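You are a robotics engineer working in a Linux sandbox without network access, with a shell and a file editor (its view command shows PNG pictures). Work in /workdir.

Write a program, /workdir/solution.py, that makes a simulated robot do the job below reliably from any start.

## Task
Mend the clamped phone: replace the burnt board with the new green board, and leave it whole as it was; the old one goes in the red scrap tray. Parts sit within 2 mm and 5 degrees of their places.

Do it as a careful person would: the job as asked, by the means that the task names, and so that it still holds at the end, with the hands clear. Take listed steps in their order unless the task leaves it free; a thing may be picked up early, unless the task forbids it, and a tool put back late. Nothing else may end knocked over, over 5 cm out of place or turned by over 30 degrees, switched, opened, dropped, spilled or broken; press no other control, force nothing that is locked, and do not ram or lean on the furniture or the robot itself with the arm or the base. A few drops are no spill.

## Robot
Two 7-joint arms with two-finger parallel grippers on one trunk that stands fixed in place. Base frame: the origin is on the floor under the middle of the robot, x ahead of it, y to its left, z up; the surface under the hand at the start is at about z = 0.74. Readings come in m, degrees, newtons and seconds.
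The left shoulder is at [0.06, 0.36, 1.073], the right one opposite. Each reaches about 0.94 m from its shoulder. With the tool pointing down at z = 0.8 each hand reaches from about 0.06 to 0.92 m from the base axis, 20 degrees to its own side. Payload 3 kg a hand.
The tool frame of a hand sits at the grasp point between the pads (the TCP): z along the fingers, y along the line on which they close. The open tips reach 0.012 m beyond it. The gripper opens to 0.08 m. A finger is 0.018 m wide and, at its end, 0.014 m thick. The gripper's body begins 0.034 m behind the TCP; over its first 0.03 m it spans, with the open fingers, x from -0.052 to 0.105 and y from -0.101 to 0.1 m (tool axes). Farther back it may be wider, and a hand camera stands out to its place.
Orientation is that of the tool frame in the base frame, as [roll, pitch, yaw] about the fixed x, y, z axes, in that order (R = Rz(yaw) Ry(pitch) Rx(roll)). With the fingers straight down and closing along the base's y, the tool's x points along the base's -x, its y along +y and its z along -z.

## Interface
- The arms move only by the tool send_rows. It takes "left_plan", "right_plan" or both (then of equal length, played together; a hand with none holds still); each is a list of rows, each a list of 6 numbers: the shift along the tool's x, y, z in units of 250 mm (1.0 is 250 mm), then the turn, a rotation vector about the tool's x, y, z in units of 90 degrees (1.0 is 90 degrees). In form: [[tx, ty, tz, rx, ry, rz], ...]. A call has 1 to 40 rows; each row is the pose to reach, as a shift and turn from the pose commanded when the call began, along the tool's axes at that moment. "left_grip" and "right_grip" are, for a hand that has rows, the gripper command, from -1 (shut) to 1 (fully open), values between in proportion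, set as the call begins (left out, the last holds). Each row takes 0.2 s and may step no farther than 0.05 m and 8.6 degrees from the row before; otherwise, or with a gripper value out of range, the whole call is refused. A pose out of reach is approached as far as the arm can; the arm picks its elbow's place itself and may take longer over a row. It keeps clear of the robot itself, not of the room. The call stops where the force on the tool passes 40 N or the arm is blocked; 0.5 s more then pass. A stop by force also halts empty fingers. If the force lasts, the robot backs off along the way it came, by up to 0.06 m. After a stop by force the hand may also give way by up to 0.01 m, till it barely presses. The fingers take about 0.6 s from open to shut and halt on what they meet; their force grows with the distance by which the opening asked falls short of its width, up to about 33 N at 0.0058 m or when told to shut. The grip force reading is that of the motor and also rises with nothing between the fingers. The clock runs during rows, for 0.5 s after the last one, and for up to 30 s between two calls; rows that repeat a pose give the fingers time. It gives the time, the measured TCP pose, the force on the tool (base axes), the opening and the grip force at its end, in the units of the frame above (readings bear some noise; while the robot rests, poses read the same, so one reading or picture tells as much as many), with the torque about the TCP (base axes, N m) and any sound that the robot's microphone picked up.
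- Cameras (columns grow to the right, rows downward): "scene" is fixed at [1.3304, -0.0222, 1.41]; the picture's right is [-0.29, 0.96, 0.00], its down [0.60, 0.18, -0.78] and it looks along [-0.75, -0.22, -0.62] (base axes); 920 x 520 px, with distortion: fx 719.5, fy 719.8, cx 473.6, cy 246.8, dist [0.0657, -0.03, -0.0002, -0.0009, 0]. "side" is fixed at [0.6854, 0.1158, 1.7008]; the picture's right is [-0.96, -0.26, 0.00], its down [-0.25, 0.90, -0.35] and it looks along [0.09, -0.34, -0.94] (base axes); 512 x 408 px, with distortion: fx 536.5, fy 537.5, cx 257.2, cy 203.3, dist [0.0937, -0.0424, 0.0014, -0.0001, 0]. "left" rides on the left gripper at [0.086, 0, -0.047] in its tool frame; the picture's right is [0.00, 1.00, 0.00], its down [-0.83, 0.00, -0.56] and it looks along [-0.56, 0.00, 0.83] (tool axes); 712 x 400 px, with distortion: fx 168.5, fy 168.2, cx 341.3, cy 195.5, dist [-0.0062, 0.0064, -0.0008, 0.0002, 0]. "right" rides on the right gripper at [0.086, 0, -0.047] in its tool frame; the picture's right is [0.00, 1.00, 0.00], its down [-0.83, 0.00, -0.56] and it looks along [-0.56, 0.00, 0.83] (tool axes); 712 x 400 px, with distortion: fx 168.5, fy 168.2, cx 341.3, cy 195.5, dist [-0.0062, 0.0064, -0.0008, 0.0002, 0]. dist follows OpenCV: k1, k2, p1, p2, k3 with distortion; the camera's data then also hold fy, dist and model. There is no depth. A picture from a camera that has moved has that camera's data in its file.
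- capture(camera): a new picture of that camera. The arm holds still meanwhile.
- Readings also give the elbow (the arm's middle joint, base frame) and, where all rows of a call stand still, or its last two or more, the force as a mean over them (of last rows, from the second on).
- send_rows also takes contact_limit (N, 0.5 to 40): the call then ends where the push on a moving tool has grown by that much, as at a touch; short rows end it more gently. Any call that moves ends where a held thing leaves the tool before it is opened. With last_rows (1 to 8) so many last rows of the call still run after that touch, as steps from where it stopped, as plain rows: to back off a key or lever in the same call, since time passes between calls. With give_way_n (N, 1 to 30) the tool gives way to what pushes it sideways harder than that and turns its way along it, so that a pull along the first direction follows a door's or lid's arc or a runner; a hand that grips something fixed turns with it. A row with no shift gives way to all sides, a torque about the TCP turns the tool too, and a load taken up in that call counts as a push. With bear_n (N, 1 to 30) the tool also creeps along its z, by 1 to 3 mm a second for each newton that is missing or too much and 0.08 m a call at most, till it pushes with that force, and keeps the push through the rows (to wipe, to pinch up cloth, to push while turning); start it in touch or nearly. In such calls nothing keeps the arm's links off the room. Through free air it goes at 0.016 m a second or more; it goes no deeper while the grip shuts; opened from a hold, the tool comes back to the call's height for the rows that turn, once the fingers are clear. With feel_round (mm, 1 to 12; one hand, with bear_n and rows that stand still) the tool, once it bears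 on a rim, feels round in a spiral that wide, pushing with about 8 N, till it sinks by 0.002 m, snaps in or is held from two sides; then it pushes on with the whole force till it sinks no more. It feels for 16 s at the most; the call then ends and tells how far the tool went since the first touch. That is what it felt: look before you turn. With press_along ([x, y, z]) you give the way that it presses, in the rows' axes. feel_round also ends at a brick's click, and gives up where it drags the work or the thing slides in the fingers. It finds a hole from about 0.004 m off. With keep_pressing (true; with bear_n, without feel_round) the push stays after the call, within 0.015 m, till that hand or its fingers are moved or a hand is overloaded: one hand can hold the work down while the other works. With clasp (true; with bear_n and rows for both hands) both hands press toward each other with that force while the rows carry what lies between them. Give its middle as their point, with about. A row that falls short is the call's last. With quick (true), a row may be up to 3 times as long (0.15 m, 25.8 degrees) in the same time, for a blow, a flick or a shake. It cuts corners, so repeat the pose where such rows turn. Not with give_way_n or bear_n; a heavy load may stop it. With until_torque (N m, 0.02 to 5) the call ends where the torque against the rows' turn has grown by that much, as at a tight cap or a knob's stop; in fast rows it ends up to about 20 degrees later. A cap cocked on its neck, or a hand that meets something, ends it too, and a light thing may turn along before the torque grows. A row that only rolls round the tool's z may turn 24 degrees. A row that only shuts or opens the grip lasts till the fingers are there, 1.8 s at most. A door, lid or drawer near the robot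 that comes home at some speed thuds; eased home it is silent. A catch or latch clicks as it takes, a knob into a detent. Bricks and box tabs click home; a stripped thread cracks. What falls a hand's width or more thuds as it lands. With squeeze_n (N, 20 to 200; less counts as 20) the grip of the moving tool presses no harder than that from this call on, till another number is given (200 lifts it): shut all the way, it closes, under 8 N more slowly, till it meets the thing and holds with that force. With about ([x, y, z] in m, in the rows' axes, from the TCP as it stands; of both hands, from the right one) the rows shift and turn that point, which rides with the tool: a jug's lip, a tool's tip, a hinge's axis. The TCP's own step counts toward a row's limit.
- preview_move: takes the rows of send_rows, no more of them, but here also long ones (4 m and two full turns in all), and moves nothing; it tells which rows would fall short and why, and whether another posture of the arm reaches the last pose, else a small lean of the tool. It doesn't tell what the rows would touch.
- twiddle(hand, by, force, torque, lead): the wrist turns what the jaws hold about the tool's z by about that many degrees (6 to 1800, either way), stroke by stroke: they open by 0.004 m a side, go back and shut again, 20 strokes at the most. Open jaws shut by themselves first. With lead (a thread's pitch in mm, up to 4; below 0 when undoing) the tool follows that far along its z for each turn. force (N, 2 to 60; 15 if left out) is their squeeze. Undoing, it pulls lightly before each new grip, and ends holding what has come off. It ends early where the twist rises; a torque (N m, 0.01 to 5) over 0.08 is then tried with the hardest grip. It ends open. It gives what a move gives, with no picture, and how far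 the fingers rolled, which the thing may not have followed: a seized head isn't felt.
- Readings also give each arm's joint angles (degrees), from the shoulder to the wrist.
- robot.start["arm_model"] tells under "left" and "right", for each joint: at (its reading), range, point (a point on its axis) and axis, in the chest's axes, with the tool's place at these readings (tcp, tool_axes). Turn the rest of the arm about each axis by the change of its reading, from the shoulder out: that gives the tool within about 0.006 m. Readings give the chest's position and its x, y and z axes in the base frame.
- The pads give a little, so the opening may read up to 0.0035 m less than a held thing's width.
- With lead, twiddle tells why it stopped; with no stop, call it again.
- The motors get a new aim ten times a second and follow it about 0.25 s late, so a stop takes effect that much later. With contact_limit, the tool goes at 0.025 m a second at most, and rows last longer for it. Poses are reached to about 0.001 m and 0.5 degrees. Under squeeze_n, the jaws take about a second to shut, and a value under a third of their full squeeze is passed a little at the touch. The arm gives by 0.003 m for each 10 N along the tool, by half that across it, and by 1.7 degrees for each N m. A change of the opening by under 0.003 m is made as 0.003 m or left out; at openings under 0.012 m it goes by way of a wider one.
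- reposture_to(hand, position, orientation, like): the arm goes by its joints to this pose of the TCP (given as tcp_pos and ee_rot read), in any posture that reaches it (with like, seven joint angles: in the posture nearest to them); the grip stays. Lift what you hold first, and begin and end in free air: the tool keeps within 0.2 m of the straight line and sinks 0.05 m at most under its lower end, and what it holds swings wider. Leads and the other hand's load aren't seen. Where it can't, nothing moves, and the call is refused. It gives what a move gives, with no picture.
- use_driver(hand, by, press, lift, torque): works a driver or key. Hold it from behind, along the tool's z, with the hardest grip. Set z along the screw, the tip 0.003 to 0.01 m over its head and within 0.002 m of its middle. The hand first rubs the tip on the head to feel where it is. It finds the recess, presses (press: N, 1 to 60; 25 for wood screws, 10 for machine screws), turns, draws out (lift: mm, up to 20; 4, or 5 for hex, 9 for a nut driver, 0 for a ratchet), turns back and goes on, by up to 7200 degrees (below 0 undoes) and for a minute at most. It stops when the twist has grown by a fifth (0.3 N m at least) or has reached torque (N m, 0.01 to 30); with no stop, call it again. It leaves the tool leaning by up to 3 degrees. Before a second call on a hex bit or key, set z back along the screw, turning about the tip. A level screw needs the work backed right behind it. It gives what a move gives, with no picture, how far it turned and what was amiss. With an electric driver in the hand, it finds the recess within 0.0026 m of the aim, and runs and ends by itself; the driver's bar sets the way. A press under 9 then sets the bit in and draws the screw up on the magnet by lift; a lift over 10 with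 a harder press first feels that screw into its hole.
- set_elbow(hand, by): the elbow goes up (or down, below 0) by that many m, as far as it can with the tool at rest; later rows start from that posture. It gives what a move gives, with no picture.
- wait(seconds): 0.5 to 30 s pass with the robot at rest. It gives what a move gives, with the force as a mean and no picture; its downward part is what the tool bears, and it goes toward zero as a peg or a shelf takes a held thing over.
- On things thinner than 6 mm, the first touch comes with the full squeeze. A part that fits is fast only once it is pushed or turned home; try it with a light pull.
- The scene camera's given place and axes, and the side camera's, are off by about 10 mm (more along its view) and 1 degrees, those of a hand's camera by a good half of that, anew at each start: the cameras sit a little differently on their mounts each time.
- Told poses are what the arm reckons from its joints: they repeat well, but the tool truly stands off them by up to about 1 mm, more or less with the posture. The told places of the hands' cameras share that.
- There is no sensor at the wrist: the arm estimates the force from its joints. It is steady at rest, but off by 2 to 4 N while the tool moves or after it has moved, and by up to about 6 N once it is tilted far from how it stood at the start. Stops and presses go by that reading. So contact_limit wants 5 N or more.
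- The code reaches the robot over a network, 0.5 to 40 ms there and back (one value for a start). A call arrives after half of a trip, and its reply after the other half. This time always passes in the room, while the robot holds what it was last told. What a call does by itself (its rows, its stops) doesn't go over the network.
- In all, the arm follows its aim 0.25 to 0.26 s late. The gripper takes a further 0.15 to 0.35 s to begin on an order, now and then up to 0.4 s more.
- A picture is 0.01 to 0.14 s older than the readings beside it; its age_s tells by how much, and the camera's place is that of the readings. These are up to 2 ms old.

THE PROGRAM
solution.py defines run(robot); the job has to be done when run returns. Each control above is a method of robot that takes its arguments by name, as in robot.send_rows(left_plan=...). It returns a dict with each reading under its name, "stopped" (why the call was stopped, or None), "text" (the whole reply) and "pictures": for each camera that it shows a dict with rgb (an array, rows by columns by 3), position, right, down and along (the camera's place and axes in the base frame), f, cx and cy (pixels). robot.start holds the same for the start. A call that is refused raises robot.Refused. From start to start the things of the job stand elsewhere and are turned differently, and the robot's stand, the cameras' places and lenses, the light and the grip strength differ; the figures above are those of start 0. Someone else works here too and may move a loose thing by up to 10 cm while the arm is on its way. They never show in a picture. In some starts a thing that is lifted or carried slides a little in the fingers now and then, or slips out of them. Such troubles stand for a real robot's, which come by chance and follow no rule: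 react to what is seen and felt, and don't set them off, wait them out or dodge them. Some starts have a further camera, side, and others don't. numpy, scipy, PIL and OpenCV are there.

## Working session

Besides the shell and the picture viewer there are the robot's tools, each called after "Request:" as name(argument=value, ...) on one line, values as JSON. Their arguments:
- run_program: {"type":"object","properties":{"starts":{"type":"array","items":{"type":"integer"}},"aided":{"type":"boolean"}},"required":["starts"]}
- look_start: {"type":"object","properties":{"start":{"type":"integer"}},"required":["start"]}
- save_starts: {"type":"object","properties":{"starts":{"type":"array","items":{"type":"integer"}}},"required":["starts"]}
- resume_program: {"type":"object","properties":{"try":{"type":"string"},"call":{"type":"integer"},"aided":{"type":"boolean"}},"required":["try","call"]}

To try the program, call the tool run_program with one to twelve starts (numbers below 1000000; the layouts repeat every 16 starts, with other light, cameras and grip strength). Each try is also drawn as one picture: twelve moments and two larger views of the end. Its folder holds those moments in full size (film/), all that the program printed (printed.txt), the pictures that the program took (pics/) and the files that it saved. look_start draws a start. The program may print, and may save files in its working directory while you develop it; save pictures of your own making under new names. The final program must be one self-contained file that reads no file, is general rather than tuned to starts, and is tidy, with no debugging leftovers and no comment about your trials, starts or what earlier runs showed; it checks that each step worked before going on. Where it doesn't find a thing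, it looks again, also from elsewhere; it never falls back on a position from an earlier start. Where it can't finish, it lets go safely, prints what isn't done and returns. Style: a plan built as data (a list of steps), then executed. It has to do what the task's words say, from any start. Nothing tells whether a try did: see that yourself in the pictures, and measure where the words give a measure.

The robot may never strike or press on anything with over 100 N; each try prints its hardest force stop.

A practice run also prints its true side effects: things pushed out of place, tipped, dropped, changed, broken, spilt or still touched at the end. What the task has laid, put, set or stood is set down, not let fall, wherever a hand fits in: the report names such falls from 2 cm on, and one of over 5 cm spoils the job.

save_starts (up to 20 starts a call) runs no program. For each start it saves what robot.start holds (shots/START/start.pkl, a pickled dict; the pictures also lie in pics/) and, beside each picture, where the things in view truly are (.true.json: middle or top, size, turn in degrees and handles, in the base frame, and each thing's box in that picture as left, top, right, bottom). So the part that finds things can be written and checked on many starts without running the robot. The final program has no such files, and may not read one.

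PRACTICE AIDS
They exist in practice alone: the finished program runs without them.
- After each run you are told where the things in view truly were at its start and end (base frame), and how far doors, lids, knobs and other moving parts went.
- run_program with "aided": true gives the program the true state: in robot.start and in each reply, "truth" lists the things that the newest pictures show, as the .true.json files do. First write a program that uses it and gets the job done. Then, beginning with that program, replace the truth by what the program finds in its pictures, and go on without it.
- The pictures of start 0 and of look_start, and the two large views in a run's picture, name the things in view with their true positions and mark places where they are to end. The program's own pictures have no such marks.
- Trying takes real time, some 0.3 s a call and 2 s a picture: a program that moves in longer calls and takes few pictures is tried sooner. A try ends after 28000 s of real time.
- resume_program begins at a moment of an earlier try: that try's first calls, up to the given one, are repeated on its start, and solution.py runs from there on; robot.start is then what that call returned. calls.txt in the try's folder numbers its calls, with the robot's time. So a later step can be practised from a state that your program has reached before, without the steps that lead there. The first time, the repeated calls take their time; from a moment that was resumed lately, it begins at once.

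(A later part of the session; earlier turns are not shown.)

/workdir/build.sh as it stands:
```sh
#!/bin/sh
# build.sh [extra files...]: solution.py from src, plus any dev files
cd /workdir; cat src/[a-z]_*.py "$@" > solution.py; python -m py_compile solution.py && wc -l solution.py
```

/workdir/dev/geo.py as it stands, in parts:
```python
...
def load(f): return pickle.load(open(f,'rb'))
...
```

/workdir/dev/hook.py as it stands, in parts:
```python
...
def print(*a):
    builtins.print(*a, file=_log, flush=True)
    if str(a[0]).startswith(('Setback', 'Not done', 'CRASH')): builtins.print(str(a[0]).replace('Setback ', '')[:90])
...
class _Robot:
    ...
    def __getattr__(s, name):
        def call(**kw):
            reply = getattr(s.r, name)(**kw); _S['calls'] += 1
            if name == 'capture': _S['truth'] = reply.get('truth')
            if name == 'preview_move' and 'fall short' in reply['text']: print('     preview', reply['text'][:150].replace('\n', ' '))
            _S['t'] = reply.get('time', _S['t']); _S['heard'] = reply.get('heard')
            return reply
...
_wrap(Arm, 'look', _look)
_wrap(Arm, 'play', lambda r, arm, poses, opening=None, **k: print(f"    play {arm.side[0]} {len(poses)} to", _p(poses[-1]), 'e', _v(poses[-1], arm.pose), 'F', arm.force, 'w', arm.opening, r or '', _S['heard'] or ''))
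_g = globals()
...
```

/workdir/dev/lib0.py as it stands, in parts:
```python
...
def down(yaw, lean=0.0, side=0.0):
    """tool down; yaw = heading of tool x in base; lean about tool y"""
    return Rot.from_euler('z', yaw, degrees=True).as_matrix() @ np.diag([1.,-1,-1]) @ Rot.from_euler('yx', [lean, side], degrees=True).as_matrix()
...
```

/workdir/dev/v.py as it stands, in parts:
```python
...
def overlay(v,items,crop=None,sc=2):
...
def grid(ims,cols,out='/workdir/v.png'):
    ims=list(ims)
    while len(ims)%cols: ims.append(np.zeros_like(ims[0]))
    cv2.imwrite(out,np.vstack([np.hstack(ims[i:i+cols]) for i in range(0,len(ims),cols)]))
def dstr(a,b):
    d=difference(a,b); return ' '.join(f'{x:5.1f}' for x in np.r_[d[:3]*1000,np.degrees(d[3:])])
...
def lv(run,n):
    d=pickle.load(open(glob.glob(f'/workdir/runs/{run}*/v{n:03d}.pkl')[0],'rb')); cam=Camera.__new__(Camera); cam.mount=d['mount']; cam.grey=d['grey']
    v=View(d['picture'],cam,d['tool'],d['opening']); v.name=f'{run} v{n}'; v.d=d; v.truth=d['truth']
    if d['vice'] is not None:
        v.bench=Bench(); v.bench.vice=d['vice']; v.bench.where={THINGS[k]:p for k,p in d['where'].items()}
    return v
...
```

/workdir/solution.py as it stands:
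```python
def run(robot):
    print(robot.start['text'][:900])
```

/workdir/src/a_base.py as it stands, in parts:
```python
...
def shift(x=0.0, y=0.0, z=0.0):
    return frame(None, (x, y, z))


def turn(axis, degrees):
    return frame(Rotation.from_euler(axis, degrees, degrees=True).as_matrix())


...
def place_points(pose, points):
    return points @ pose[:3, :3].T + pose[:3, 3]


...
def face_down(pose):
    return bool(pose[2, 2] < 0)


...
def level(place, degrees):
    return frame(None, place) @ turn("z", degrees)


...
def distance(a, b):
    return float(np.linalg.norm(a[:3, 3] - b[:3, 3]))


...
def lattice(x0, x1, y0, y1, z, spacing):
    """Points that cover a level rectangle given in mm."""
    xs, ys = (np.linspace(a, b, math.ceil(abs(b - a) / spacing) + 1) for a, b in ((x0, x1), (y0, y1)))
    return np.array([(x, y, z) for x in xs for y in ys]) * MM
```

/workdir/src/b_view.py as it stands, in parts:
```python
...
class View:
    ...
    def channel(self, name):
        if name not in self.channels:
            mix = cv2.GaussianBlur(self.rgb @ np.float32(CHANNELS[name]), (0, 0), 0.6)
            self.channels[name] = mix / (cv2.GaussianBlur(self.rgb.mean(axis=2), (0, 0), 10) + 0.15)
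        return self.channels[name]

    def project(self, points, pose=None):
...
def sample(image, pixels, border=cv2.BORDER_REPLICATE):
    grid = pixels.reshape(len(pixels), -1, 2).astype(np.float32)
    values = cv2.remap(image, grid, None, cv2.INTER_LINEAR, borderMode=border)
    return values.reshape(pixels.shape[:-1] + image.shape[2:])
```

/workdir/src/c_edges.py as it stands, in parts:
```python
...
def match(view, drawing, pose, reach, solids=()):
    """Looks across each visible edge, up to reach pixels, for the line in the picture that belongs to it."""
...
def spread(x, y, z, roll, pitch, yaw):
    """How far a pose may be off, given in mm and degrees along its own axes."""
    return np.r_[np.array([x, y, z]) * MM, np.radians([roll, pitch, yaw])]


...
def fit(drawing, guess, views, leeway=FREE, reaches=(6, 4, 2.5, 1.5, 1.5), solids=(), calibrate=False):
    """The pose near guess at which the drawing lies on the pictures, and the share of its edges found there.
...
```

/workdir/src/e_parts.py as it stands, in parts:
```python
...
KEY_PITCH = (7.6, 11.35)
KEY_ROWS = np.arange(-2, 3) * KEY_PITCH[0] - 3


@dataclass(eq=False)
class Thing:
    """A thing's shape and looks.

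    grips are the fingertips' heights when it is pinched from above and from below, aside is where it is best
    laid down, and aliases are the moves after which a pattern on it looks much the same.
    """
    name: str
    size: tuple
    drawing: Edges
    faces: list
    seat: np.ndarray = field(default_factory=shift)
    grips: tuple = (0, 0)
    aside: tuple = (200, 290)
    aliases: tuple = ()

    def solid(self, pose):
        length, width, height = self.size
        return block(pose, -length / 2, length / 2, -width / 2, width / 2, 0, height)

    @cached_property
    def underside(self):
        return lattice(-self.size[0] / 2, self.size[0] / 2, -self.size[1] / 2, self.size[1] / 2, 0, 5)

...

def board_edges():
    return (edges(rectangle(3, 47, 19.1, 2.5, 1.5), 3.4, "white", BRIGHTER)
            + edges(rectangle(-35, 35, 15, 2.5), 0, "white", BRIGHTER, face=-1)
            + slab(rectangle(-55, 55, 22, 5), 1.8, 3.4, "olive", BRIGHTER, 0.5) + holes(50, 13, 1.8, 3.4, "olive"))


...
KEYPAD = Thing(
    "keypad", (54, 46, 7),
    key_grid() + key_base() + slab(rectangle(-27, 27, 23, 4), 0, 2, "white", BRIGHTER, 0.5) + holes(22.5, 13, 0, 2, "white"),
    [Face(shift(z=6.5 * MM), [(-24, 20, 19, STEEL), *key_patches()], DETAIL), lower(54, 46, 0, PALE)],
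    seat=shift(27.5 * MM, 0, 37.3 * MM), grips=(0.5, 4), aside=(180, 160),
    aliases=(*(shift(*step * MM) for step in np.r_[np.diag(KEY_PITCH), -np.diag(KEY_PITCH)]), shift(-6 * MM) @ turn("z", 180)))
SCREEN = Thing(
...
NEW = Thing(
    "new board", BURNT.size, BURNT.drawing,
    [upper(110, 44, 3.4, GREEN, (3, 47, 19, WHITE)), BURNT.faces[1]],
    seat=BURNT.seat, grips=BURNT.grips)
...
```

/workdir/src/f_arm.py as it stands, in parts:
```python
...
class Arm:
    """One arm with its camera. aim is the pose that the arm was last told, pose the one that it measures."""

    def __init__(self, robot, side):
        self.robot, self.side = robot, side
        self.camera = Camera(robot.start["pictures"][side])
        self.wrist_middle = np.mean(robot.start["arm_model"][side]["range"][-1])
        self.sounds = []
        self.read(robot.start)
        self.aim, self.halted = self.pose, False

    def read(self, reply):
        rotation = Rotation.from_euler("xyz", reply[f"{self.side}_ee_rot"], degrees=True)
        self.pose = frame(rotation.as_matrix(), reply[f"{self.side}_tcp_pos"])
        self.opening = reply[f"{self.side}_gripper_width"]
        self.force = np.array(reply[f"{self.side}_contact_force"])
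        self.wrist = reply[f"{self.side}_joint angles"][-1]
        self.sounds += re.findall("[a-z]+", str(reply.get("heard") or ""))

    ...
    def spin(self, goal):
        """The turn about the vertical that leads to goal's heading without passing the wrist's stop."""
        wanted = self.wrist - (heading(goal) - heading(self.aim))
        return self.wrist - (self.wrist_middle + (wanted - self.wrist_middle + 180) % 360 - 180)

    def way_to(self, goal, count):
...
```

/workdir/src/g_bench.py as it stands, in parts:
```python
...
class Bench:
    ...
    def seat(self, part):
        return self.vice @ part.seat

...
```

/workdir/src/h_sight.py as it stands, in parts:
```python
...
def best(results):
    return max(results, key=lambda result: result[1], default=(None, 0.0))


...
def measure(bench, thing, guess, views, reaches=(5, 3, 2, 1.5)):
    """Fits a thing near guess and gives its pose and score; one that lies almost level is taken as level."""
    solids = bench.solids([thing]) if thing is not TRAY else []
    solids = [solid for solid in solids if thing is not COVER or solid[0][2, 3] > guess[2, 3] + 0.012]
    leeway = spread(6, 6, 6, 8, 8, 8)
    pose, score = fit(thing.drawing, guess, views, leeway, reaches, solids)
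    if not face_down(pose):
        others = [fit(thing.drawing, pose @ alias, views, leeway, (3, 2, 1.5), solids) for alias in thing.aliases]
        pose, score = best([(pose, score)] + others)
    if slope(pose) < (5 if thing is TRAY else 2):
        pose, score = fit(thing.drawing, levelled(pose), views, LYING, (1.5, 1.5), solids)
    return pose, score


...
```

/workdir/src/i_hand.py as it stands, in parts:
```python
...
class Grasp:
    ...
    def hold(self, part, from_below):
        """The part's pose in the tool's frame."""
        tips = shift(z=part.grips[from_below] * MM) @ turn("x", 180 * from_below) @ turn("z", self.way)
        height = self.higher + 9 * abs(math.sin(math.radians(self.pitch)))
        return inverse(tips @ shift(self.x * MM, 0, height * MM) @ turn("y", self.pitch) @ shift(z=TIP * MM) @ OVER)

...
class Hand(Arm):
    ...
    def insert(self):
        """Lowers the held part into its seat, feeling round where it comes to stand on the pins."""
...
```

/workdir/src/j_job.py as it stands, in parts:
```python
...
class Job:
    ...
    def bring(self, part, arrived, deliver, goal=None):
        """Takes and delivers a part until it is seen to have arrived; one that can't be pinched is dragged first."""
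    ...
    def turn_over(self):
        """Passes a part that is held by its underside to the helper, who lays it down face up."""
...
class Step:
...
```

```bash
cd /workdir && cat > t3.py <<'EOF'
exec(open('/workdir/dev/v.py').read())
import re
def tpose(v,name):
    for t in v.truth or []:
        if t['name']==name: return t
rows=[]
for run in sorted(glob.glob('runs/025_*')+glob.glob('runs/027_*')):
    log=open(run+'/log.txt').read().split('\n'); last=[]
    for l in log:
        m=re.match(r'  look v(\d+)',l)
        if m: last.append(int(m[1]))
        m=re.match(r'   measure keypad (\d) \[(\S+) (\S+) (\S+) h(\S+) t(\S+)\] (\S+)',l)
        if m and float(m[7])>.5 and float(m[6])<5:
            vs=[lv(os.path.basename(run),n) for n in last[-int(m[1]):]]; b=vs[-1].bench
            pose=level(np.array([float(m[k]) for k in (2,3,4)])*MM,float(m[5]))
            solids=b.solids([KEYPAD]); lee=spread(6,6,6,8,8,8)
            p0,s0=fit(KEYPAD.drawing,pose,vs,lee,(1.5,1.5),solids)
            p1,s1=fit(KEYPAD.drawing,pose,vs,lee,(3,2,1.5),solids)
            al=[fit(KEYPAD.drawing,p0@a,vs,lee,(3,2,1.5),solids) for a in KEYPAD.aliases]
            al=[(p,s) if distance(p,p0)>.003 else (p,0) for p,s in al]
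            rows.append((s0-al[-1][1],os.path.basename(run),last[-1],m[1],'seat' if pose[0,3]>.8 else 'away',round(s0,2),round(s1,2),[round(s,2) for p,s in al]))
rows.sort()
for r in rows[:25]: print(f'{r[0]:.3f}',*r[1:])
print(len(rows),np.percentile([r[0] for r in rows],[5,25,50,75]))
EOF
python t3.py
```

```text
0.012 025_start36 14 1 seat 0.77 0.77 [0.68, 0.57, 0.7, 0.57, 0.76]
0.015 025_start27 15 1 seat 0.79 0.79 [0.72, 0.54, 0.72, 0.53, 0.78]
0.018 025_start36 42 1 seat 0.85 0.85 [0.77, 0.56, 0.73, 0.53, 0.83]
0.025 025_start38 13 1 seat 0.82 0.82 [0.69, 0.57, 0.68, 0.51, 0.8]
0.026 027_start49 14 1 seat 0.78 0.78 [0.7, 0.59, 0.65, 0.54, 0.76]
0.029 025_start35 13 1 seat 0.83 0.83 [0.67, 0.55, 0.65, 0.52, 0.8]
0.032 027_start42 13 1 seat 0.85 0.85 [0.74, 0.56, 0.72, 0.52, 0.81]
0.036 025_start34 13 1 seat 0.82 0.82 [0.7, 0.53, 0.69, 0.51, 0.78]
0.039 025_start31 44 1 seat 0.86 0.87 [0.72, 0.57, 0.74, 0.53, 0.82]
0.039 025_start39 14 2 seat 0.78 0.78 [0.67, 0.53, 0.67, 0.53, 0.75]
0.039 025_start37 14 2 seat 0.78 0.78 [0.7, 0.56, 0.65, 0.55, 0.74]
0.040 025_start38 14 2 seat 0.8 0.8 [0.68, 0.55, 0.67, 0.51, 0.76]
0.041 025_start41 14 1 seat 0.7 0.71 [0.67, 0.49, 0.62, 0.52, 0.66]
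0.041 027_start49 14 2 seat 0.82 0.82 [0.7, 0.57, 0.7, 0.53, 0.78]
0.042 025_start34 15 1 seat 0.69 0.69 [0.64, 0.5, 0.6, 0.5, 0.65]
0.042 025_start41 43 1 seat 0.85 0.85 [0.71, 0.55, 0.71, 0.53, 0.81]
0.043 025_start33 13 1 seat 0.83 0.83 [0.7, 0.55, 0.7, 0.53, 0.79]
0.043 027_start42 14 2 seat 0.84 0.84 [0.68, 0.54, 0.67, 0.55, 0.8]
0.043 025_start27 13 1 seat 0.86 0.87 [0.76, 0.57, 0.68, 0.55, 0.82]
0.043 025_start35 14 2 seat 0.78 0.78 [0.65, 0.54, 0.63, 0.52, 0.74]
0.045 025_start41 14 2 seat 0.78 0.78 [0.68, 0.54, 0.65, 0.52, 0.73]
0.045 025_start40 13 1 seat 0.86 0.84 [0.73, 0.56, 0.72, 0.52, 0.82]
0.045 025_start37 13 1 seat 0.86 0.86 [0.73, 0.58, 0.65, 0.56, 0.81]
0.046 025_start32 13 1 seat 0.86 0.85 [0.66, 0.56, 0.68, 0.52, 0.81]
0.046 025_start41 13 1 seat 0.86 0.85 [0.72, 0.56, 0.69, 0.52, 0.81]
153 [0.04 0.05 0.08 0.1 ]
```

```bash
cd /workdir && cat > t4.py <<'EOF'
exec(open('/workdir/dev/v.py').read())
ims=[]
for run,n in (('025_start36',14),('025_start36',42),('025_start38',13)):
    v=lv(run,n); b=v.bench; solids=b.solids([KEYPAD]); lee=spread(6,6,6,8,8,8)
    p0,s0=fit(KEYPAD.drawing,b.seat(KEYPAD),[v],lee,(3,2,1.5),solids)
    p1,s1=fit(KEYPAD.drawing,p0@KEYPAD.aliases[-1],[v],lee,(3,2,1.5),solids)
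    c=v.project(p0[:3,3]).astype(int); crop=(c[0]-65,c[1]-60,c[0]+65,c[1]+50)
    ims+=[overlay(v,[(KEYPAD.drawing,p,solids)],crop,4) for p in (p0,p1)]; print(s0,s1,dstr(p0@KEYPAD.aliases[-1],p1))
grid([ims[k] for k in (0,2,4,1,3,5)],3)
EOF
python t4.py
```

```text
0.7720851108294146 0.7612611107816657  -0.2   0.0   0.1  -0.0   0.5  -0.1
0.8483867046718011 0.8297894621285938   0.4   0.0  -0.2  -0.0  -1.4   0.0
0.820207708903365 0.7950834015379212   0.3   0.1  -0.2   0.2  -1.2  -0.0
```

View /workdir/v.png

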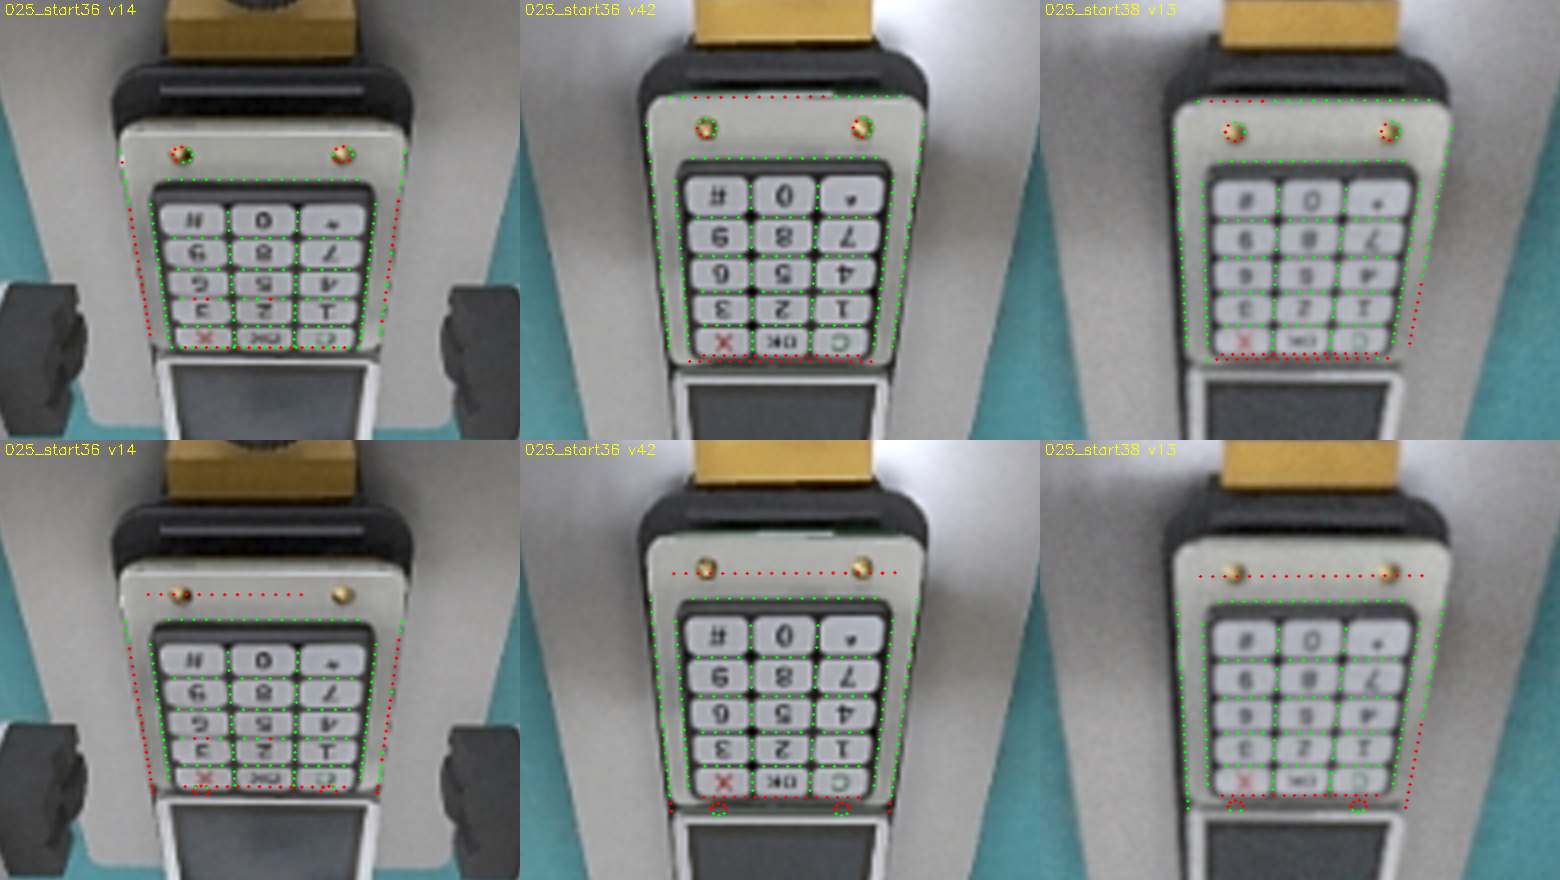

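```bash
cd /workdir && cat > t3.py <<'EOF'
exec(open('/workdir/dev/v.py').read())
import re
def cases(pats):
  for run in sorted(sum((glob.glob('runs/'+p) for p in pats),[])):
    log=open(run+'/log.txt').read().split('\n'); last=[]
    for l in log:
        m=re.match(r'  look v(\d+)',l)
        if m: last.append(int(m[1]))
        m=re.match(r'   measure keypad (\d) \[(\S+) (\S+) (\S+) h(\S+) t(\S+)\] (\S+)',l)
        if m and float(m[7])>.5 and float(m[6])<5:
            vs=[lv(os.path.basename(run),n) for n in last[-int(m[1]):]]
            yield os.path.basename(run),last[-1],vs,level(np.array([float(m[k]) for k in (2,3,4)])*MM,float(m[5]))
def cue(pose,vs):
    out=[]
    for v in vs:
        a,b=(sample(v.channel('red'),v.project(place_points(pose,lattice(KEY_ROWS[0]-1.5,KEY_ROWS[0]+1.5,s*11.35-1.5,s*11.35+1.5,7,1)))[None]).mean() for s in (1,-1))
        out.append(a-b)
    return np.mean(out)
if __name__=='__main__':
  rows=[]
  for run,n,vs,pose in cases(['025_*','027_*']):
    b=vs[-1].bench; solids=b.solids([KEYPAD]); lee=spread(6,6,6,8,8,8)
    p0,s0=fit(KEYPAD.drawing,pose,vs,lee,(3,2,1.5),[])
    al=[fit(KEYPAD.drawing,p0@a,vs,lee,(3,2,1.5),[]) for a in KEYPAD.aliases]
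    al=[(p,s) if distance(p,p0)>.003 else (p,0) for p,s in al]
    rows.append((s0-max(s for p,s in al),run,n,len(vs),'seat' if pose[0,3]>.8 else 'away',round(s0,2),[round(s,2) for p,s in al],round(float(cue(p0,vs)),3),[round(float(cue(p,vs)),3) for p,s in al]))
  rows.sort()
  for r in rows[:12]: print(f'{r[0]:.3f}',*r[1:])
  print(len(rows),np.percentile([r[0] for r in rows],[5,25,50,75]))
  print(np.percentile([r[-2] for r in rows],[0,5,25,50,75,100])*100,np.percentile([r[-1] for r in rows],[0,5,50,95,100],axis=0)*100)
EOF
sed -i 's/(leave > 0.01) \& (enter < 1)/(leave > 0.025) \& (enter < 1)/' src/c_edges.py; python t3.py
```

```text
0.010 025_start36 42 1 seat 0.85 [0.77, 0.56, 0.69, 0.53, 0.84] 0.259 [0.0, 0.043, -0.004, -0.043, -0.012]
0.013 025_start38 13 1 seat 0.82 [0.69, 0.57, 0.66, 0.51, 0.81] 0.198 [-0.007, 0.045, -0.001, -0.049, -0.006]
0.020 025_start40 13 1 seat 0.84 [0.73, 0.55, 0.68, 0.54, 0.82] 0.272 [-0.009, 0.039, -0.012, -0.06, -0.007]
0.025 027_start42 13 1 seat 0.85 [0.74, 0.56, 0.68, 0.52, 0.82] 0.236 [-0.001, 0.046, 0.001, -0.059, -0.008]
0.026 025_start35 13 1 seat 0.83 [0.67, 0.55, 0.65, 0.52, 0.81] 0.201 [-0.003, 0.032, -0.001, -0.037, -0.007]
0.027 025_start34 13 1 seat 0.82 [0.7, 0.53, 0.65, 0.51, 0.8] 0.201 [-0.002, 0.037, -0.003, -0.037, -0.007]
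0.033 025_start41 43 1 seat 0.85 [0.71, 0.55, 0.67, 0.53, 0.82] 0.198 [0.001, 0.046, 0.0, -0.056, -0.007]
0.035 025_start41 14 1 seat 0.71 [0.67, 0.51, 0.64, 0.52, 0.66] 0.165 [0.005, 0.025, 0.001, -0.031, -0.012]
0.035 025_start41 13 1 seat 0.85 [0.72, 0.56, 0.67, 0.52, 0.82] 0.202 [0.001, 0.046, 0.004, -0.058, -0.005]
0.036 025_start37 13 1 seat 0.86 [0.73, 0.58, 0.66, 0.56, 0.82] 0.186 [0.001, 0.035, -0.005, -0.043, 0.002]
0.037 025_start38 14 2 seat 0.8 [0.68, 0.55, 0.65, 0.51, 0.77] 0.195 [-0.001, 0.029, -0.0, -0.035, -0.006]
0.037 025_start33 13 1 seat 0.83 [0.7, 0.55, 0.66, 0.53, 0.8] 0.225 [-0.005, 0.045, -0.006, -0.063, -0.006]
153 [0.04 0.05 0.08 0.1 ]
[15.4  17.48 19.5  20.7  22.6  27.9 ] [[ -1.7  -29.4  -17.3   -7.2   -2.1 ]
 [ -0.64   0.56  -1.24  -6.34  -1.4 ]
 [  0.2    3.1    0.    -3.6   -0.7 ]
 [  1.44   4.5    0.9   17.22   0.  ]
 [  2.7    5.     2.7   25.7    0.6 ]]
```

```bash
cd /workdir && cat t.py; grep -h -E "SAMPLE" runs/*/log.txt | cut -c1-120 | sort | head -70
```

```text
exec(open('/workdir/dev/v.py').read())
import time
from multiprocessing import Pool
NAMES={'front cover':'front cover','keypad':'keypad','screen':'small screen','burnt board':'burnt board','new board':'new green board'}
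cases=[('018_start0',(11,12),'front cover'),('018_start0',(18,19),'keypad'),('018_start0',(25,26),'screen'),('018_start0',(32,33),'burnt board'),('018_start1',(11,12),'front cover'),('018_start1',(18,19),'keypad'),('018_start1',(25,26),'screen'),('015_start5',(31,33),'new board'),('015_start11',(26,27),'burnt board'),('016_start27',(15,16),'keypad')]
_best=best
def one(c):
    global best
    run,ns,name=c; part=THINGS[name]; cv2.setNumThreads(1)
    vs=[lv(run,n) for n in ns]; b=vs[0].bench; b.where.pop(part,None)
    t=[t for t in vs[1].truth+vs[0].truth if t['name']==NAMES[part.name]][0]; c=np.array(t['centre']); t0=time.time()
    keep=[]
    def best(r): keep[:]=r; return _best(r)
    hunt(b,part,vs,resting_planes(b,vs[0].tool[:3,3]))
    mid=lambda q:np.linalg.norm(place_points(q,np.array([0,0,part.size[2]/2*MM]))-c)*1000
    out=[];seen=[]
    for q,m in sorted(keep,key=lambda r:-r[1]):
        if all(distance(q,o)>.004 or angle(q,o)>8 for o in seen) and len(seen)<3: seen.append(q); out.append(f'm{m:.2f} l{part.likeness(q,vs):.2f} e{mid(q):.0f} t{tilt(q):.0f} h{heading(q):.0f}')
    return f"{run} {name} h{t['yaw']-90} t{t['tilt']} {time.time()-t0:.0f}s: "+' | '.join(out)
with Pool(2) as p: print('\n'.join(p.map(one,cases,1)))
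SAMPLE burnt board 32 TRUE [0.724, -0.213, 0.761] foot [0.759, 0.762] h130 t0
SAMPLE front cover 11 TRUE [0.759, -0.168, 0.765] foot [0.758, 0.772] h-92 t179
SAMPLE front cover 11 TRUE [0.774, -0.127, 0.76] foot [0.748, 0.772] h77 t11
SAMPLE keypad 18 TRUE [0.806, -0.156, 0.78] foot [0.758, 0.801] h77 t61
SAMPLE keypad 18 TRUE [0.82, -0.165, 0.791] foot [0.785, 0.797] h92 t5
SAMPLE screen 25 TRUE [0.763, -0.198, 0.764] foot [0.747, 0.781] h-81 t154
SAMPLE screen 25 TRUE [0.816, -0.205, 0.792] foot [0.785, 0.798] h91 t9
```

```bash
cd /workdir && python - <<'EOF'
s=open('src/e_parts.py').read()
s=s.replace('''    grips are the fingertips' heights when it is pinched from above and from below, aside is where it is best
    laid down, and aliases are the moves after which a pattern on it looks much the same.
''','''    seat is its place in the vice's frame, grips are the fingertips' heights when it is pinched from above and
    from below, and aside is where it is best laid down.
''').replace("    aliases: tuple = ()\n","")
s=s.replace('''aside=(180, 160),
    aliases=(*(shift(*step * MM) for step in np.r_[np.diag(KEY_PITCH), -np.diag(KEY_PITCH)]), shift(-6 * MM) @ turn("z", 180)))''','aside=(180, 160))')
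s=s.replace('''KEY_ROWS = np.arange(-2, 3) * KEY_PITCH[0] - 3
''','''KEY_ROWS = np.arange(-2, 3) * KEY_PITCH[0] - 3
KEY_MIXUPS = [shift(*step * MM) for step in np.r_[np.diag(KEY_PITCH), -np.diag(KEY_PITCH)]] + [shift(-6 * MM) @ turn("z", 180)]
''')
s=s.replace('''def board_edges():''','''def red_key(pose, views):
    """How clearly the red key shows where a pose of the keypad would have it; the rest of the grid repeats itself."""
    keys = np.array([lattice(KEY_ROWS[0] - 1.5, KEY_ROWS[0] + 1.5, y - 1.5, y + 1.5, 7, 1) for y in (KEY_PITCH[1], 0)])
    red, plain = np.mean([sample(view.channel("red"), view.project(place_points(pose, keys))) for view in views], axis=(0, 2))
    return float(np.clip(red - plain, 0, 0.12))


def board_edges():''')
open('src/e_parts.py','w').write(s)
s=open('src/h_sight.py').read()
s=s.replace('''    if not face_down(pose):
        others = [fit(thing.drawing, pose @ alias, views, leeway, (3, 2, 1.5), solids) for alias in thing.aliases]
        pose, score = best([(pose, score)] + others)
''','''    if thing is KEYPAD and not face_down(pose):
        others = [fit(thing.drawing, pose @ mixup, views, leeway, (3, 2, 1.5), solids) for mixup in KEY_MIXUPS]
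        pose, score = max([(pose, score)] + others, key=lambda result: result[1] + red_key(result[0], views))
''')
open('src/h_sight.py','w').write(s)
EOF
cat > t4.py <<'EOF'
__name__='x'; exec(open('/workdir/t3.py').read())
rows=[]
for run,n,vs,pose in cases(['025_*','027_*']):
    b=vs[-1].bench; solids=b.solids([KEYPAD]); lee=spread(6,6,6,8,8,8)
    p0,s0=fit(KEYPAD.drawing,pose,vs,lee,(3,2,1.5),solids)
    al=[fit(KEYPAD.drawing,p0@a,vs,lee,(3,2,1.5),solids) for a in KEY_MIXUPS]
    al=[(p,s) if distance(p,p0)>.003 else (p,0) for p,s in al]
    rows.append((s0+red_key(p0,vs)-max(s+red_key(p,vs) for p,s in al),red_key(p0,vs),max(red_key(p,vs) for p,s in al if s)))
print(np.percentile(rows,[0,5,50,95,100],axis=0))
EOF
python t4.py
cat > dev/flip.py <<'EOF'

# ---- dev: lay the parts aside face down
def _flip_aside(job, part):
    bench = job.bench
    job.bring(part, lambda: part in bench.put and distance(bench.where[part], bench.put[part]) < 0.025, lambda tidy: job.turn_over())
for _s in PLAN:
    if _s.action is Job.lay_aside: _s.action = _flip_aside
PLAN.insert(5, Step('flip new', _flip_aside, (NEW,)))
EOF
cat > flipbuild.sh <<'EOF'
#!/bin/sh
cd /workdir; ./build.sh dev/hook.py dev/flip.py; sed -i 's/hold(part, False)/hold(part, not face_down(OVER @ giver.hold))/g' solution.py
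EOF
chmod +x flipbuild.sh; ./flipbuild.sh
```

```text
[[0.13 0.11 0.03]
 [0.15 0.12 0.03]
 [0.2  0.12 0.05]
 [0.24 0.12 0.06]
 [0.26 0.12 0.06]]
1655 solution.py
```

Request:
run_program(starts=[33], aided=true)

```text
start 33: the program ran to its end; ended at 173 s after 102 calls; force stops 0; side effects: none; picture: runs/030_start33/film.png
truly, at the start (base frame, m): new green board middle [0.714, -0.203, 0.758], turned -180.0 degrees; small screen middle [0.836, -0.231, 0.787], turned -180.0 degrees; keypad middle [0.836, -0.175, 0.789], turned -180.0 degrees; rear shell middle [0.836, -0.203, 0.781], turned -180.0 degrees; front cover middle [0.836, -0.203, 0.785], turned -180.0 degrees; scrap top [0.631, -0.203, 0.752], turned -180.0 degrees; red scrap tray middle [0.631, -0.203, 0.757], turned -180.0 degrees; phone vice middle [0.836, -0.203, 0.762], turned -180.0 degrees
truly, at the end (base frame, m): new green board middle [0.714, -0.203, 0.758], turned -180.0 degrees; small screen middle [0.836, -0.231, 0.787], turned -180.0 degrees; keypad middle [0.835, -0.175, 0.789], turned -180.0 degrees; rear shell middle [0.836, -0.203, 0.781], turned -180.0 degrees; front cover middle [0.616, 0.076, 0.747], turned 180.0 degrees; burnt board middle [0.836, -0.203, 0.784], turned -180.0 degrees; scrap top [0.631, -0.203, 0.752], turned -180.0 degrees; red scrap tray middle [0.631, -0.203, 0.757], turned -180.0 degrees
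(take the cover off): the arm stopped: out of reach
(take the cover off): the arm stopped: out of reach
(take the cover off): the arm stopped: out of reach
(take the cover off): the arm stopped: out of reach
(take the cover off): the arm stopped: out of reach
(take the cover off): the arm stopped: out of reach
(let go and take the hand away): the arm stopped: out of reach
(let go and take the hand away): the arm stopped: out of reach
(let go and take the hand away): the arm stopped: out of reach
(let go and take the hand away): the arm stopped: out of reach
(let go and take the hand away): the arm stopped: out of reach
(let go and take the hand away): the arm stopped: out of reach
Not done: take the cover off; take the keypad out; take the screen out; put the burnt boar
```

```bash
cd /workdir && awk '/TURN_OVER/{f=1} f' runs/030_start33/log.txt | cut -c1-200 | head -60
```

```text
 TURN_OVER
    play r 21 to [500.0 -180.0 890.0 h90.0 t180.0] e 0.1 0.2 1.2 -0.2 0.1 -0.1 F [ 0.1 -0.5 -1.2] w 0.0512  
    play r 22 to [500.0 -30.0 890.0 h118.9 t90.0] e -1.2 -0.5 0.3 0.0 0.0 0.0 F [-3.6  1.1 -0.7] w 0.0512  
    play r 6 to [500.0 0.0 890.0 h118.9 t90.0] e -0.5 0.0 -0.2 -0.0 -0.0 0.0 F [-3.5  0.1 -1.2] w 0.0512  
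  look v011 call 42 t 75.1 [500.0 -0.2 889.5 h90.0 t90.0]
  in_hand front cover 0.7 0.7 -0.6 0.1 -0.4 -0.3 0.5 [499.3 15.4 890.2 h-47.5 t90.4] TRUE [0.5, 0.009, 0.89] foot [0.83, 0.95] h90 t90
    play l 1 to [410.0 359.8 1010.1 h-180.0 t180.0] e 0.1 -0.5 -0.4 0.0 -0.0 -0.1 F [ 0.7 -0.8 -0.5] w 0.0719  
    play l 18 to [500.3 195.1 866.5 h-90.1 t180.0] e 0.2 0.4 0.1 0.0 -0.1 -0.1 F [-0.6 -0.5  1.8] w 0.0719  
    play l 23 to [500.1 45.1 866.5 h-0.1 t90.0] e 0.6 0.6 0.3 -0.1 -0.0 0.0 F [ 1.6  0.6 -0.6] w 0.0719  
    play l 6 to [500.0 15.1 866.5 h-0.1 t90.0] e 0.5 -0.3 -0.3 -0.1 -0.0 0.0 F [ 0.7 -0.4 -1.6] w 0.0719  
    play l 1 to [500.1 15.2 866.7 h-0.1 t90.0] e 0.2 0.5 -0.1 -0.2 -0.0 0.0 F [ 0.2 -0.1 -1.3] w 0.0512  
    play r 1 to [500.0 -0.1 889.9 h111.1 t90.0] e -0.4 0.1 -0.3 0.0 0.0 0.0 F [-4.5  0.1 -1.2] w 0.0722  
    play r 6 to [500.0 -30.1 889.9 h111.1 t90.0] e -0.3 0.0 -0.2 -0.1 0.0 -0.0 F [-4.4  1.1 -0.1] w 0.0722  
    play r 23 to [500.0 -180.1 889.9 h90.0 t180.0] e 0.5 -0.2 0.1 -0.1 -0.2 -0.1 F [-0.8 -0.7  0.8] w 0.0722  
    play r 4 to [499.9 -179.9 939.8 h90.0 t179.9] e -0.6 -0.4 -0.3 -0.1 -0.0 -0.1 F [ 0.6 -0.7 -1.5] w 0.0722  
    play r 18 to [410.0 -360.0 1010.0 h180.0 t180.0] e -0.5 0.0 -0.3 -0.1 0.0 -0.0 F [ 0.   0.4 -0.4] w 0.0722  
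    play l 6 to [500.2 45.2 866.7 h-0.1 t90.0] e 0.1 -0.1 -0.1 -0.1 -0.0 0.0 F [ 0.1 -0.9 -1. ] w 0.0512  
    play l 22 to [500.5 195.2 866.6 h-90.1 t180.0] e -0.1 -0.1 0.5 -0.2 -0.1 -0.2 F [1.8 0.4 0.5] w 0.0512  
 SET_DOWN
    play l 13 to [615.6 98.6 794.3 h-89.9 t179.8] e 0.8 0.5 -0.3 -0.0 -0.1 0.1 F [-0.9  0.9 -0.2] w 0.0512  
    play l 4 to [615.6 98.6 774.3 h-89.9 t179.8] e 0.0 0.1 0.1 -0.0 -0.1 0.1 F [-0.1 -0.1 -0.1] w 0.0512  
    play l 9 to [615.6 98.6 752.3 h-89.9 t179.8] e 0.3 -0.0 -0.9 0.1 -0.1 -0.0 F [1.5 1.6 2.1] w 0.0512  
    play l 2 to [615.6 98.6 753.2 h-89.9 t179.8] e 0.2 -0.0 -0.0 -0.0 -0.1 -0.0 F [1.3 1.8 0.5] w 0.0512  
    play l 1 to [615.6 98.6 753.2 h-89.9 t179.8] e 0.2 0.1 0.0 -0.0 -0.1 -0.0 F [ 1.4  2.3 -0.3] w 0.0601  
    play l 5 to [615.6 98.6 769.2 h-89.9 t179.8] e 0.2 -0.2 -0.0 -0.0 -0.1 -0.0 F [ 0.5  3.5 -0.7] w 0.0601  
    play l 4 to [615.6 98.6 819.2 h-89.9 t179.8] e -0.2 0.2 -0.2 -0.0 -0.1 -0.0 F [-0.4 -0.2 -0.4] w 0.0601  
    play l 48 to [410.0 360.0 1010.0 h180.0 t180.0] e -166.2 -209.6 154.2 -0.0 0.1 -142.2 F [ 0.8 -2.1  2.6] w 0.0601 out of reach 
Setback (take the cover off): the arm stopped: out of reach
 REGROUP
    play r 4 to [410.2 -360.0 1010.1 h180.0 t180.0] e -0.0 0.3 0.2 -0.1 -0.0 0.1 F [-0.9 -1.1 -0.7] w 0.0722  
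    play l 4 to [576.2 150.4 855.8 h-37.8 t179.9] e 0.7 1.4 -0.1 0.0 0.0 0.0 F [ 1.  -1.6  2.7] w 0.0601  
    play l 4 to [575.9 148.8 905.9 h-37.8 t179.9] e -0.3 -0.0 -0.0 0.0 0.0 0.0 F [1.  0.3 1.1] w 0.0601  
    play l 40 to [410.0 360.0 1010.0 h180.0 t180.0] e -164.9 -208.0 103.5 0.2 0.7 -142.6 F [0.8 0.4 0.4] w 0.0601 out of reach 
Setback (take the cover off): the arm stopped: out of reach
 REGROUP
    play r 4 to [410.2 -359.9 1010.0 h180.0 t179.9] e -0.0 0.2 0.1 -0.0 -0.0 0.1 F [-1.  -1.2 -0.7] w 0.0722  
    play l 4 to [574.9 152.0 906.5 h-37.4 t179.4] e 0.2 0.2 -0.2 -0.0 -0.1 -0.0 F [0.6 0.2 0.3] w 0.0601  
    play l 4 to [574.9 151.7 956.7 h-37.4 t179.5] e 0.1 0.2 0.0 -0.0 -0.0 0.0 F [-0.3  0.  -1.6] w 0.0601  
    play l 40 to [410.0 360.0 1010.0 h180.0 t180.0] e -164.2 -206.1 53.0 0.2 0.7 -143.1 F [-0.8 -0.4 -0.6] w 0.0601 out of reach 
Setback (take the cover off): the arm stopped: out of reach
 REGROUP
    play r 4 to [410.2 -359.8 1010.0 h179.9 t179.9] e 0.1 0.0 0.1 -0.0 -0.0 0.0 F [-1.5 -0.9 -1.4] w 0.0722  
    play l 4 to [574.2 153.9 957.0 h-36.9 t179.4] e -0.2 0.0 -0.1 0.0 0.0 0.0 F [-1.  -0.8 -0.4] w 0.0601  
    play l 4 to [574.0 154.0 1007.1 h-36.9 t179.4] e 0.3 0.3 0.2 0.0 -0.1 -0.0 F [-1.4 -0.2  1.2] w 0.0601  
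    play l 40 to [410.0 360.0 1010.0 h180.0 t180.0] e -163.4 -206.0 3.0 0.2 0.6 -143.6 F [-1.8 -0.6  1.6] w 0.0601 out of reach 
Setback (take the cover off): the arm stopped: out of reach
 REGROUP
    play r 4 to [410.2 -359.8 1010.0 h179.9 t179.9] e 0.1 0.0 0.1 -0.0 -0.0 0.0 F [-1.  -0.9 -1.3] w 0.0722  
    play l 4 to [573.4 154.0 1007.0 h-36.4 t179.5] e -0.1 -0.0 0.1 -0.1 -0.1 -0.0 F [-1.9 -0.6  1.7] w 0.0601  
    play l 4 to [573.3 154.1 1056.9 h-36.4 t179.5] e 0.1 0.0 0.0 0.0 0.0 0.0 F [ 0.5 -0.4 -1. ] w 0.0601  
    play l 40 to [410.0 360.0 1010.0 h180.0 t180.0] e -162.7 -205.0 -46.8 0.2 0.8 -144.1 F [ 0.6 -0.6 -2.1] w 0.0601 out of reach 
Setback (take the cover off): the arm stopped: out of reach
 REGROUP
    play r 4 to [410.1 -359.8 1009.9 h179.9 t179.9] e 0.0 0.0 0.0 -0.0 -0.0 0.0 F [-1.1 -0.6 -0.6] w 0.0722  
    play l 4 to [572.7 155.0 1056.8 h-35.9 t179.4] e -0.0 0.1 0.0 0.0 -0.1 -0.0 F [ 0.4 -0.6 -1.8] w 0.0601  
    play l 4 to [572.6 154.9 1106.8 h-35.9 t179.5] e 0.1 0.1 -0.3 -0.0 0.0 -0.0 F [ 0.   0.2 -2.4] w 0.0601  
    play l 39 to [410.0 360.0 1010.0 h180.0 t180.0] e -161.4 -205.0 -97.0 0.5 0.2 -144.6 F [ 0.2 -0.1 -2.2] w 0.0601 out of reach 
Setback (take the cover off): the arm stopped: out of reach
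 REGROUP
    play r 4 to [410.1 -359.8 1009.9 h179.9 t179.9] e 0.0 0.0 0.0 -0.0 -0.0 0.0 F [-1.  -0.9 -0.3] w 0.0722  
```

View /workdir/runs/030_start33/film.png

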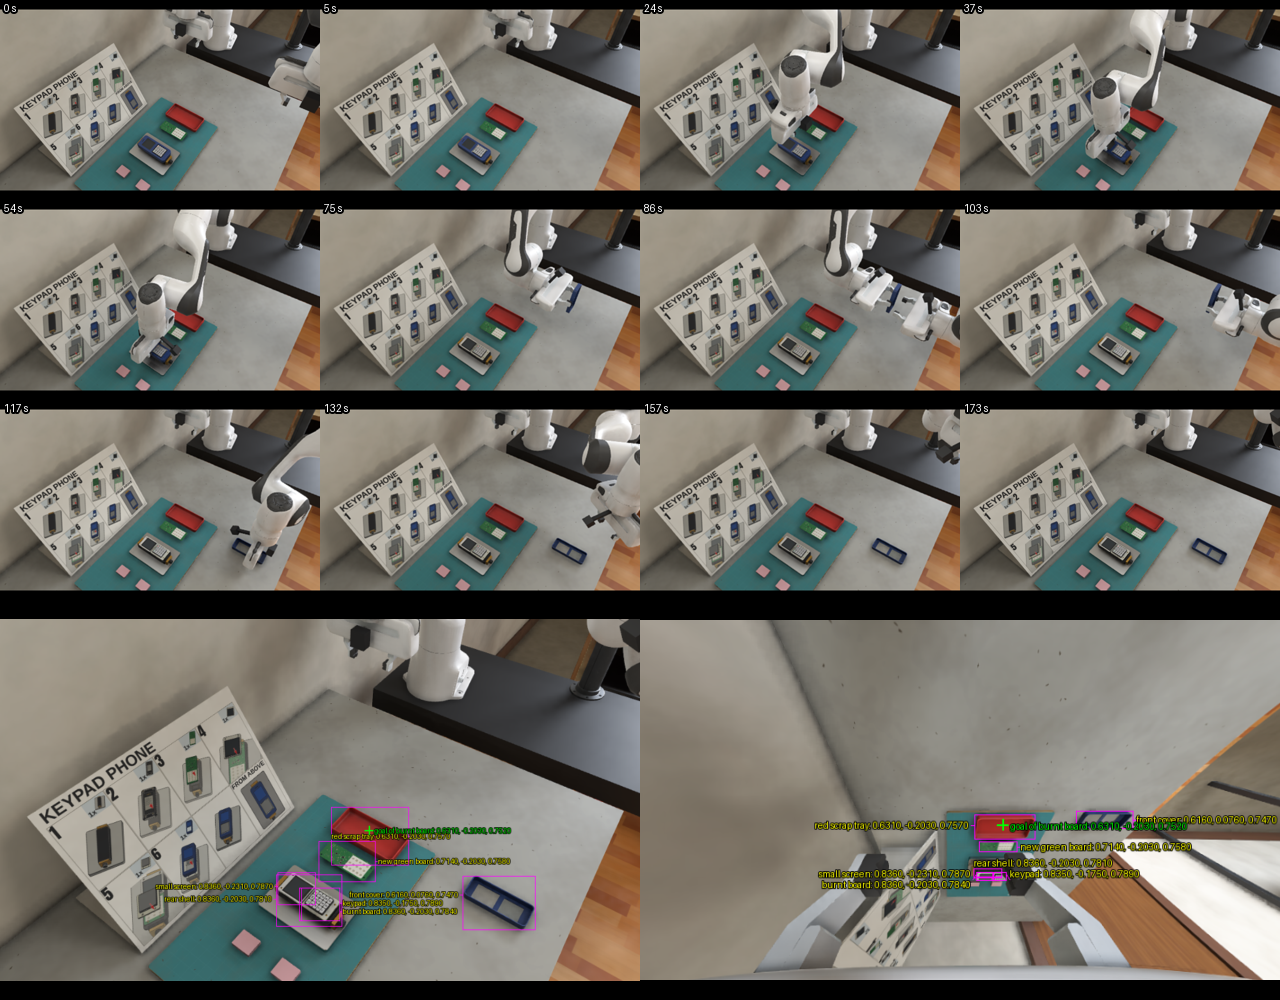

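```bash
cd /workdir && cat > solution.py <<'EOF'
def run(robot):
    print(robot.start['text'][:1200])
EOF
sed -n 40,66p runs/030_start33/calls.txt | tr '\n' ';'; python - <<'EOF'
import pickle
s=pickle.load(open('/workdir/shots/0/start.pkl','rb'))
for k in ('left','right'): print(k,s['arm_model'][k]['range'])
EOF
```

```text
40 73.4 s send_rows;41 75.1 s send_rows;42 75.1 s capture;43 76.5 s send_rows;44 80.7 s send_rows;45 85.8 s send_rows;46 87.5 s send_rows;47 89.5 s send_rows;48 90.7 s send_rows;49 92.4 s send_rows;50 97.5 s send_rows;51 98.9 s send_rows;52 103.0 s send_rows;53 104.7 s send_rows;54 109.7 s send_rows;55 109.7 s preview_move;56 112.9 s send_rows;57 114.2 s send_rows;58 116.5 s send_rows;59 117.5 s send_rows;60 118.9 s send_rows;61 120.4 s send_rows;62 121.7 s send_rows;63 125.3 s send_rows;64 126.7 s send_rows;65 128.7 s send_rows;66 130.1 s send_rows;left [[-164.0, 164.0], [-99.0, 99.0], [-164.0, 164.0], [6.0, 174.0], [-164.0, 164.0], [-33.0, 179.0], [-209.0, 119.0]]
right [[-164.0, 164.0], [-99.0, 99.0], [-164.0, 164.0], [6.0, 174.0], [-164.0, 164.0], [-33.0, 179.0], [-209.0, 119.0]]
```

Request:
resume_program(try="030_start33", call=63)

```text
start 33: the program ran to its end; ended at 125 s after 0 calls; force stops 0; side effects: none; picture: runs/031_start33/film.png
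truly, at the start (base frame, m): new green board middle [0.714, -0.203, 0.758], turned -180.0 degrees; small screen middle [0.836, -0.231, 0.787], turned -180.0 degrees; keypad middle [0.836, -0.175, 0.789], turned -180.0 degrees; rear shell middle [0.836, -0.203, 0.781], turned -180.0 degrees; front cover middle [0.836, -0.203, 0.785], turned -180.0 degrees; scrap top [0.631, -0.203, 0.752], turned -180.0 degrees; red scrap tray middle [0.631, -0.203, 0.757], turned -180.0 degrees; phone vice middle [0.836, -0.203, 0.762], turned -180.0 degrees
truly, at the end (base frame, m): new green board middle [0.714, -0.203, 0.758], turned -180.0 degrees; small screen middle [0.836, -0.231, 0.787], turned -180.0 degrees; keypad middle [0.835, -0.175, 0.789], turned -180.0 degrees; rear shell middle [0.836, -0.203, 0.781], turned -180.0 degrees; front cover middle [0.616, 0.076, 0.747], turned 180.0 degrees; burnt board middle [0.836, -0.203, 0.784], turned -180.0 degrees; scrap top [0.631, -0.203, 0.752], turned -180.0 degrees; red scrap tray middle [0.631, -0.203, 0.757], turned -180.0 degrees; phone vice middle [0.836, -0.203, 0.762], turned -180.0 degrees
time: 125.3
left_tcp_pos: [0.5762, 0.1502, 0.8559]
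left_ee_rot: [179.9, 0.0, -37.8]
left_contact_force: [0.8, -2.1, 2.6]
left_torque: [0.24, 0.13, 0.19]
left_gripper_width: 0.0601
left_finger_force: 0.0
left_joint angles: [95.5, 84.7, -86.4, 119.3, 87.2, 84.3, 118.7]
left_elbow: [0.1121, 0.0379, 1.0971]
left hand out of reach, approached as far as the arm can: row 11 (row 11: joint 7 at its end (1 is at the shoulder); short by 0.011 m and 8.0 degrees)
right_tcp_pos: [0.4101, -0.3596, 1.0099]
right_ee_rot: [179.9, 0.0, 179.9]
right_contact_force: [-0.7, -1.0, -0.6]
right_torque: [0.03, -0.2, -0.06]
right_gripper_width: 0.0722
right_finger_force: 0.0
right_joint angles: [18.0, -32.5, -18.5, 158.4, -12.2, 53.4, 9.7]
right_elbow: [-0.031, -0.4169, 1.3819]
left joints allow a turn about the tool's z of: [330.0, 0.0]
chest position: [0.0, -0.0, 1.0731]
chest axes: [[1.0, 0.0, 0.0], [0.0, 1.0, -0.0001], [0.0, 0.0001, 1.0]]
```

```bash
cd /workdir && python - <<'EOF'
import pickle
s=pickle.load(open('/workdir/shots/0/start.pkl','rb'))
for k in ('left','right'): print(k,s['arm_model'][k]['axis'][-1],s['arm_model'][k]['tool_axes'],s['arm_model'][k]['at'])
EOF
```

```text
left [-0.0007, 0.001, 1.0] [[-1.0, 0.0002, -0.0007], [0.0002, 1.0, -0.001], [0.0007, -0.001, -1.0]] [31.53, -14.04, 9.42, 135.91, 2.71, 57.92, 39.23]
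right [-0.0002, -0.0001, -1.0] [[-1.0, 0.0008, 0.0002], [0.0008, 1.0, -0.0001], [-0.0002, -0.0001, -1.0]] [-3.65, -20.13, 0.68, 149.5, 0.29, 50.65, -3.15]
```

```bash
cd /workdir && python - <<'EOF'
s=open('src/f_arm.py').read()
s=s.replace('''    """One arm with its camera. aim is the pose that the arm was last told, pose the one that it measures."""
''','''    """One arm with its camera.

    aim is the pose that the arm was last told, pose the one that it measures, and wrist the last joint's turn about
    the tool's z, counted from the middle of its range.
    """
''')
s=s.replace('''        self.wrist_middle = np.mean(robot.start["arm_model"][side]["range"][-1])
''','''        model = robot.start["arm_model"][side]
        self.wrist_middle = np.mean(model["range"][-1])
        self.wrist_sense = np.sign(np.dot(model["axis"][-1], model["tool_axes"][2]))
''')
s=s.replace('''        self.wrist = reply[f"{self.side}_joint angles"][-1]
''','''        self.wrist = self.wrist_sense * (reply[f"{self.side}_joint angles"][-1] - self.wrist_middle)
''')
s=s.replace('''        return self.wrist - (self.wrist_middle + (wanted - self.wrist_middle + 180) % 360 - 180)
''','''        return self.wrist - ((wanted + 180) % 360 - 180)
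''')
open('src/f_arm.py','w').write(s)
s=open('dev/hook.py').read()
s=s.replace("'w', arm.opening, r or ''","'w', arm.opening, 'j', round(arm.wrist), r and _S['why'] or ''").replace("_S['t'] = reply.get('time'","_S['why'] = ' '.join(l for l in reply['text'].split('\\n') if 'out of reach' in l or 'stopped' in l)[:170]\n            _S['t'] = reply.get('time'")
open('dev/hook.py','w').write(s)
EOF
./flipbuild.sh
```

```text
1662 solution.py
```

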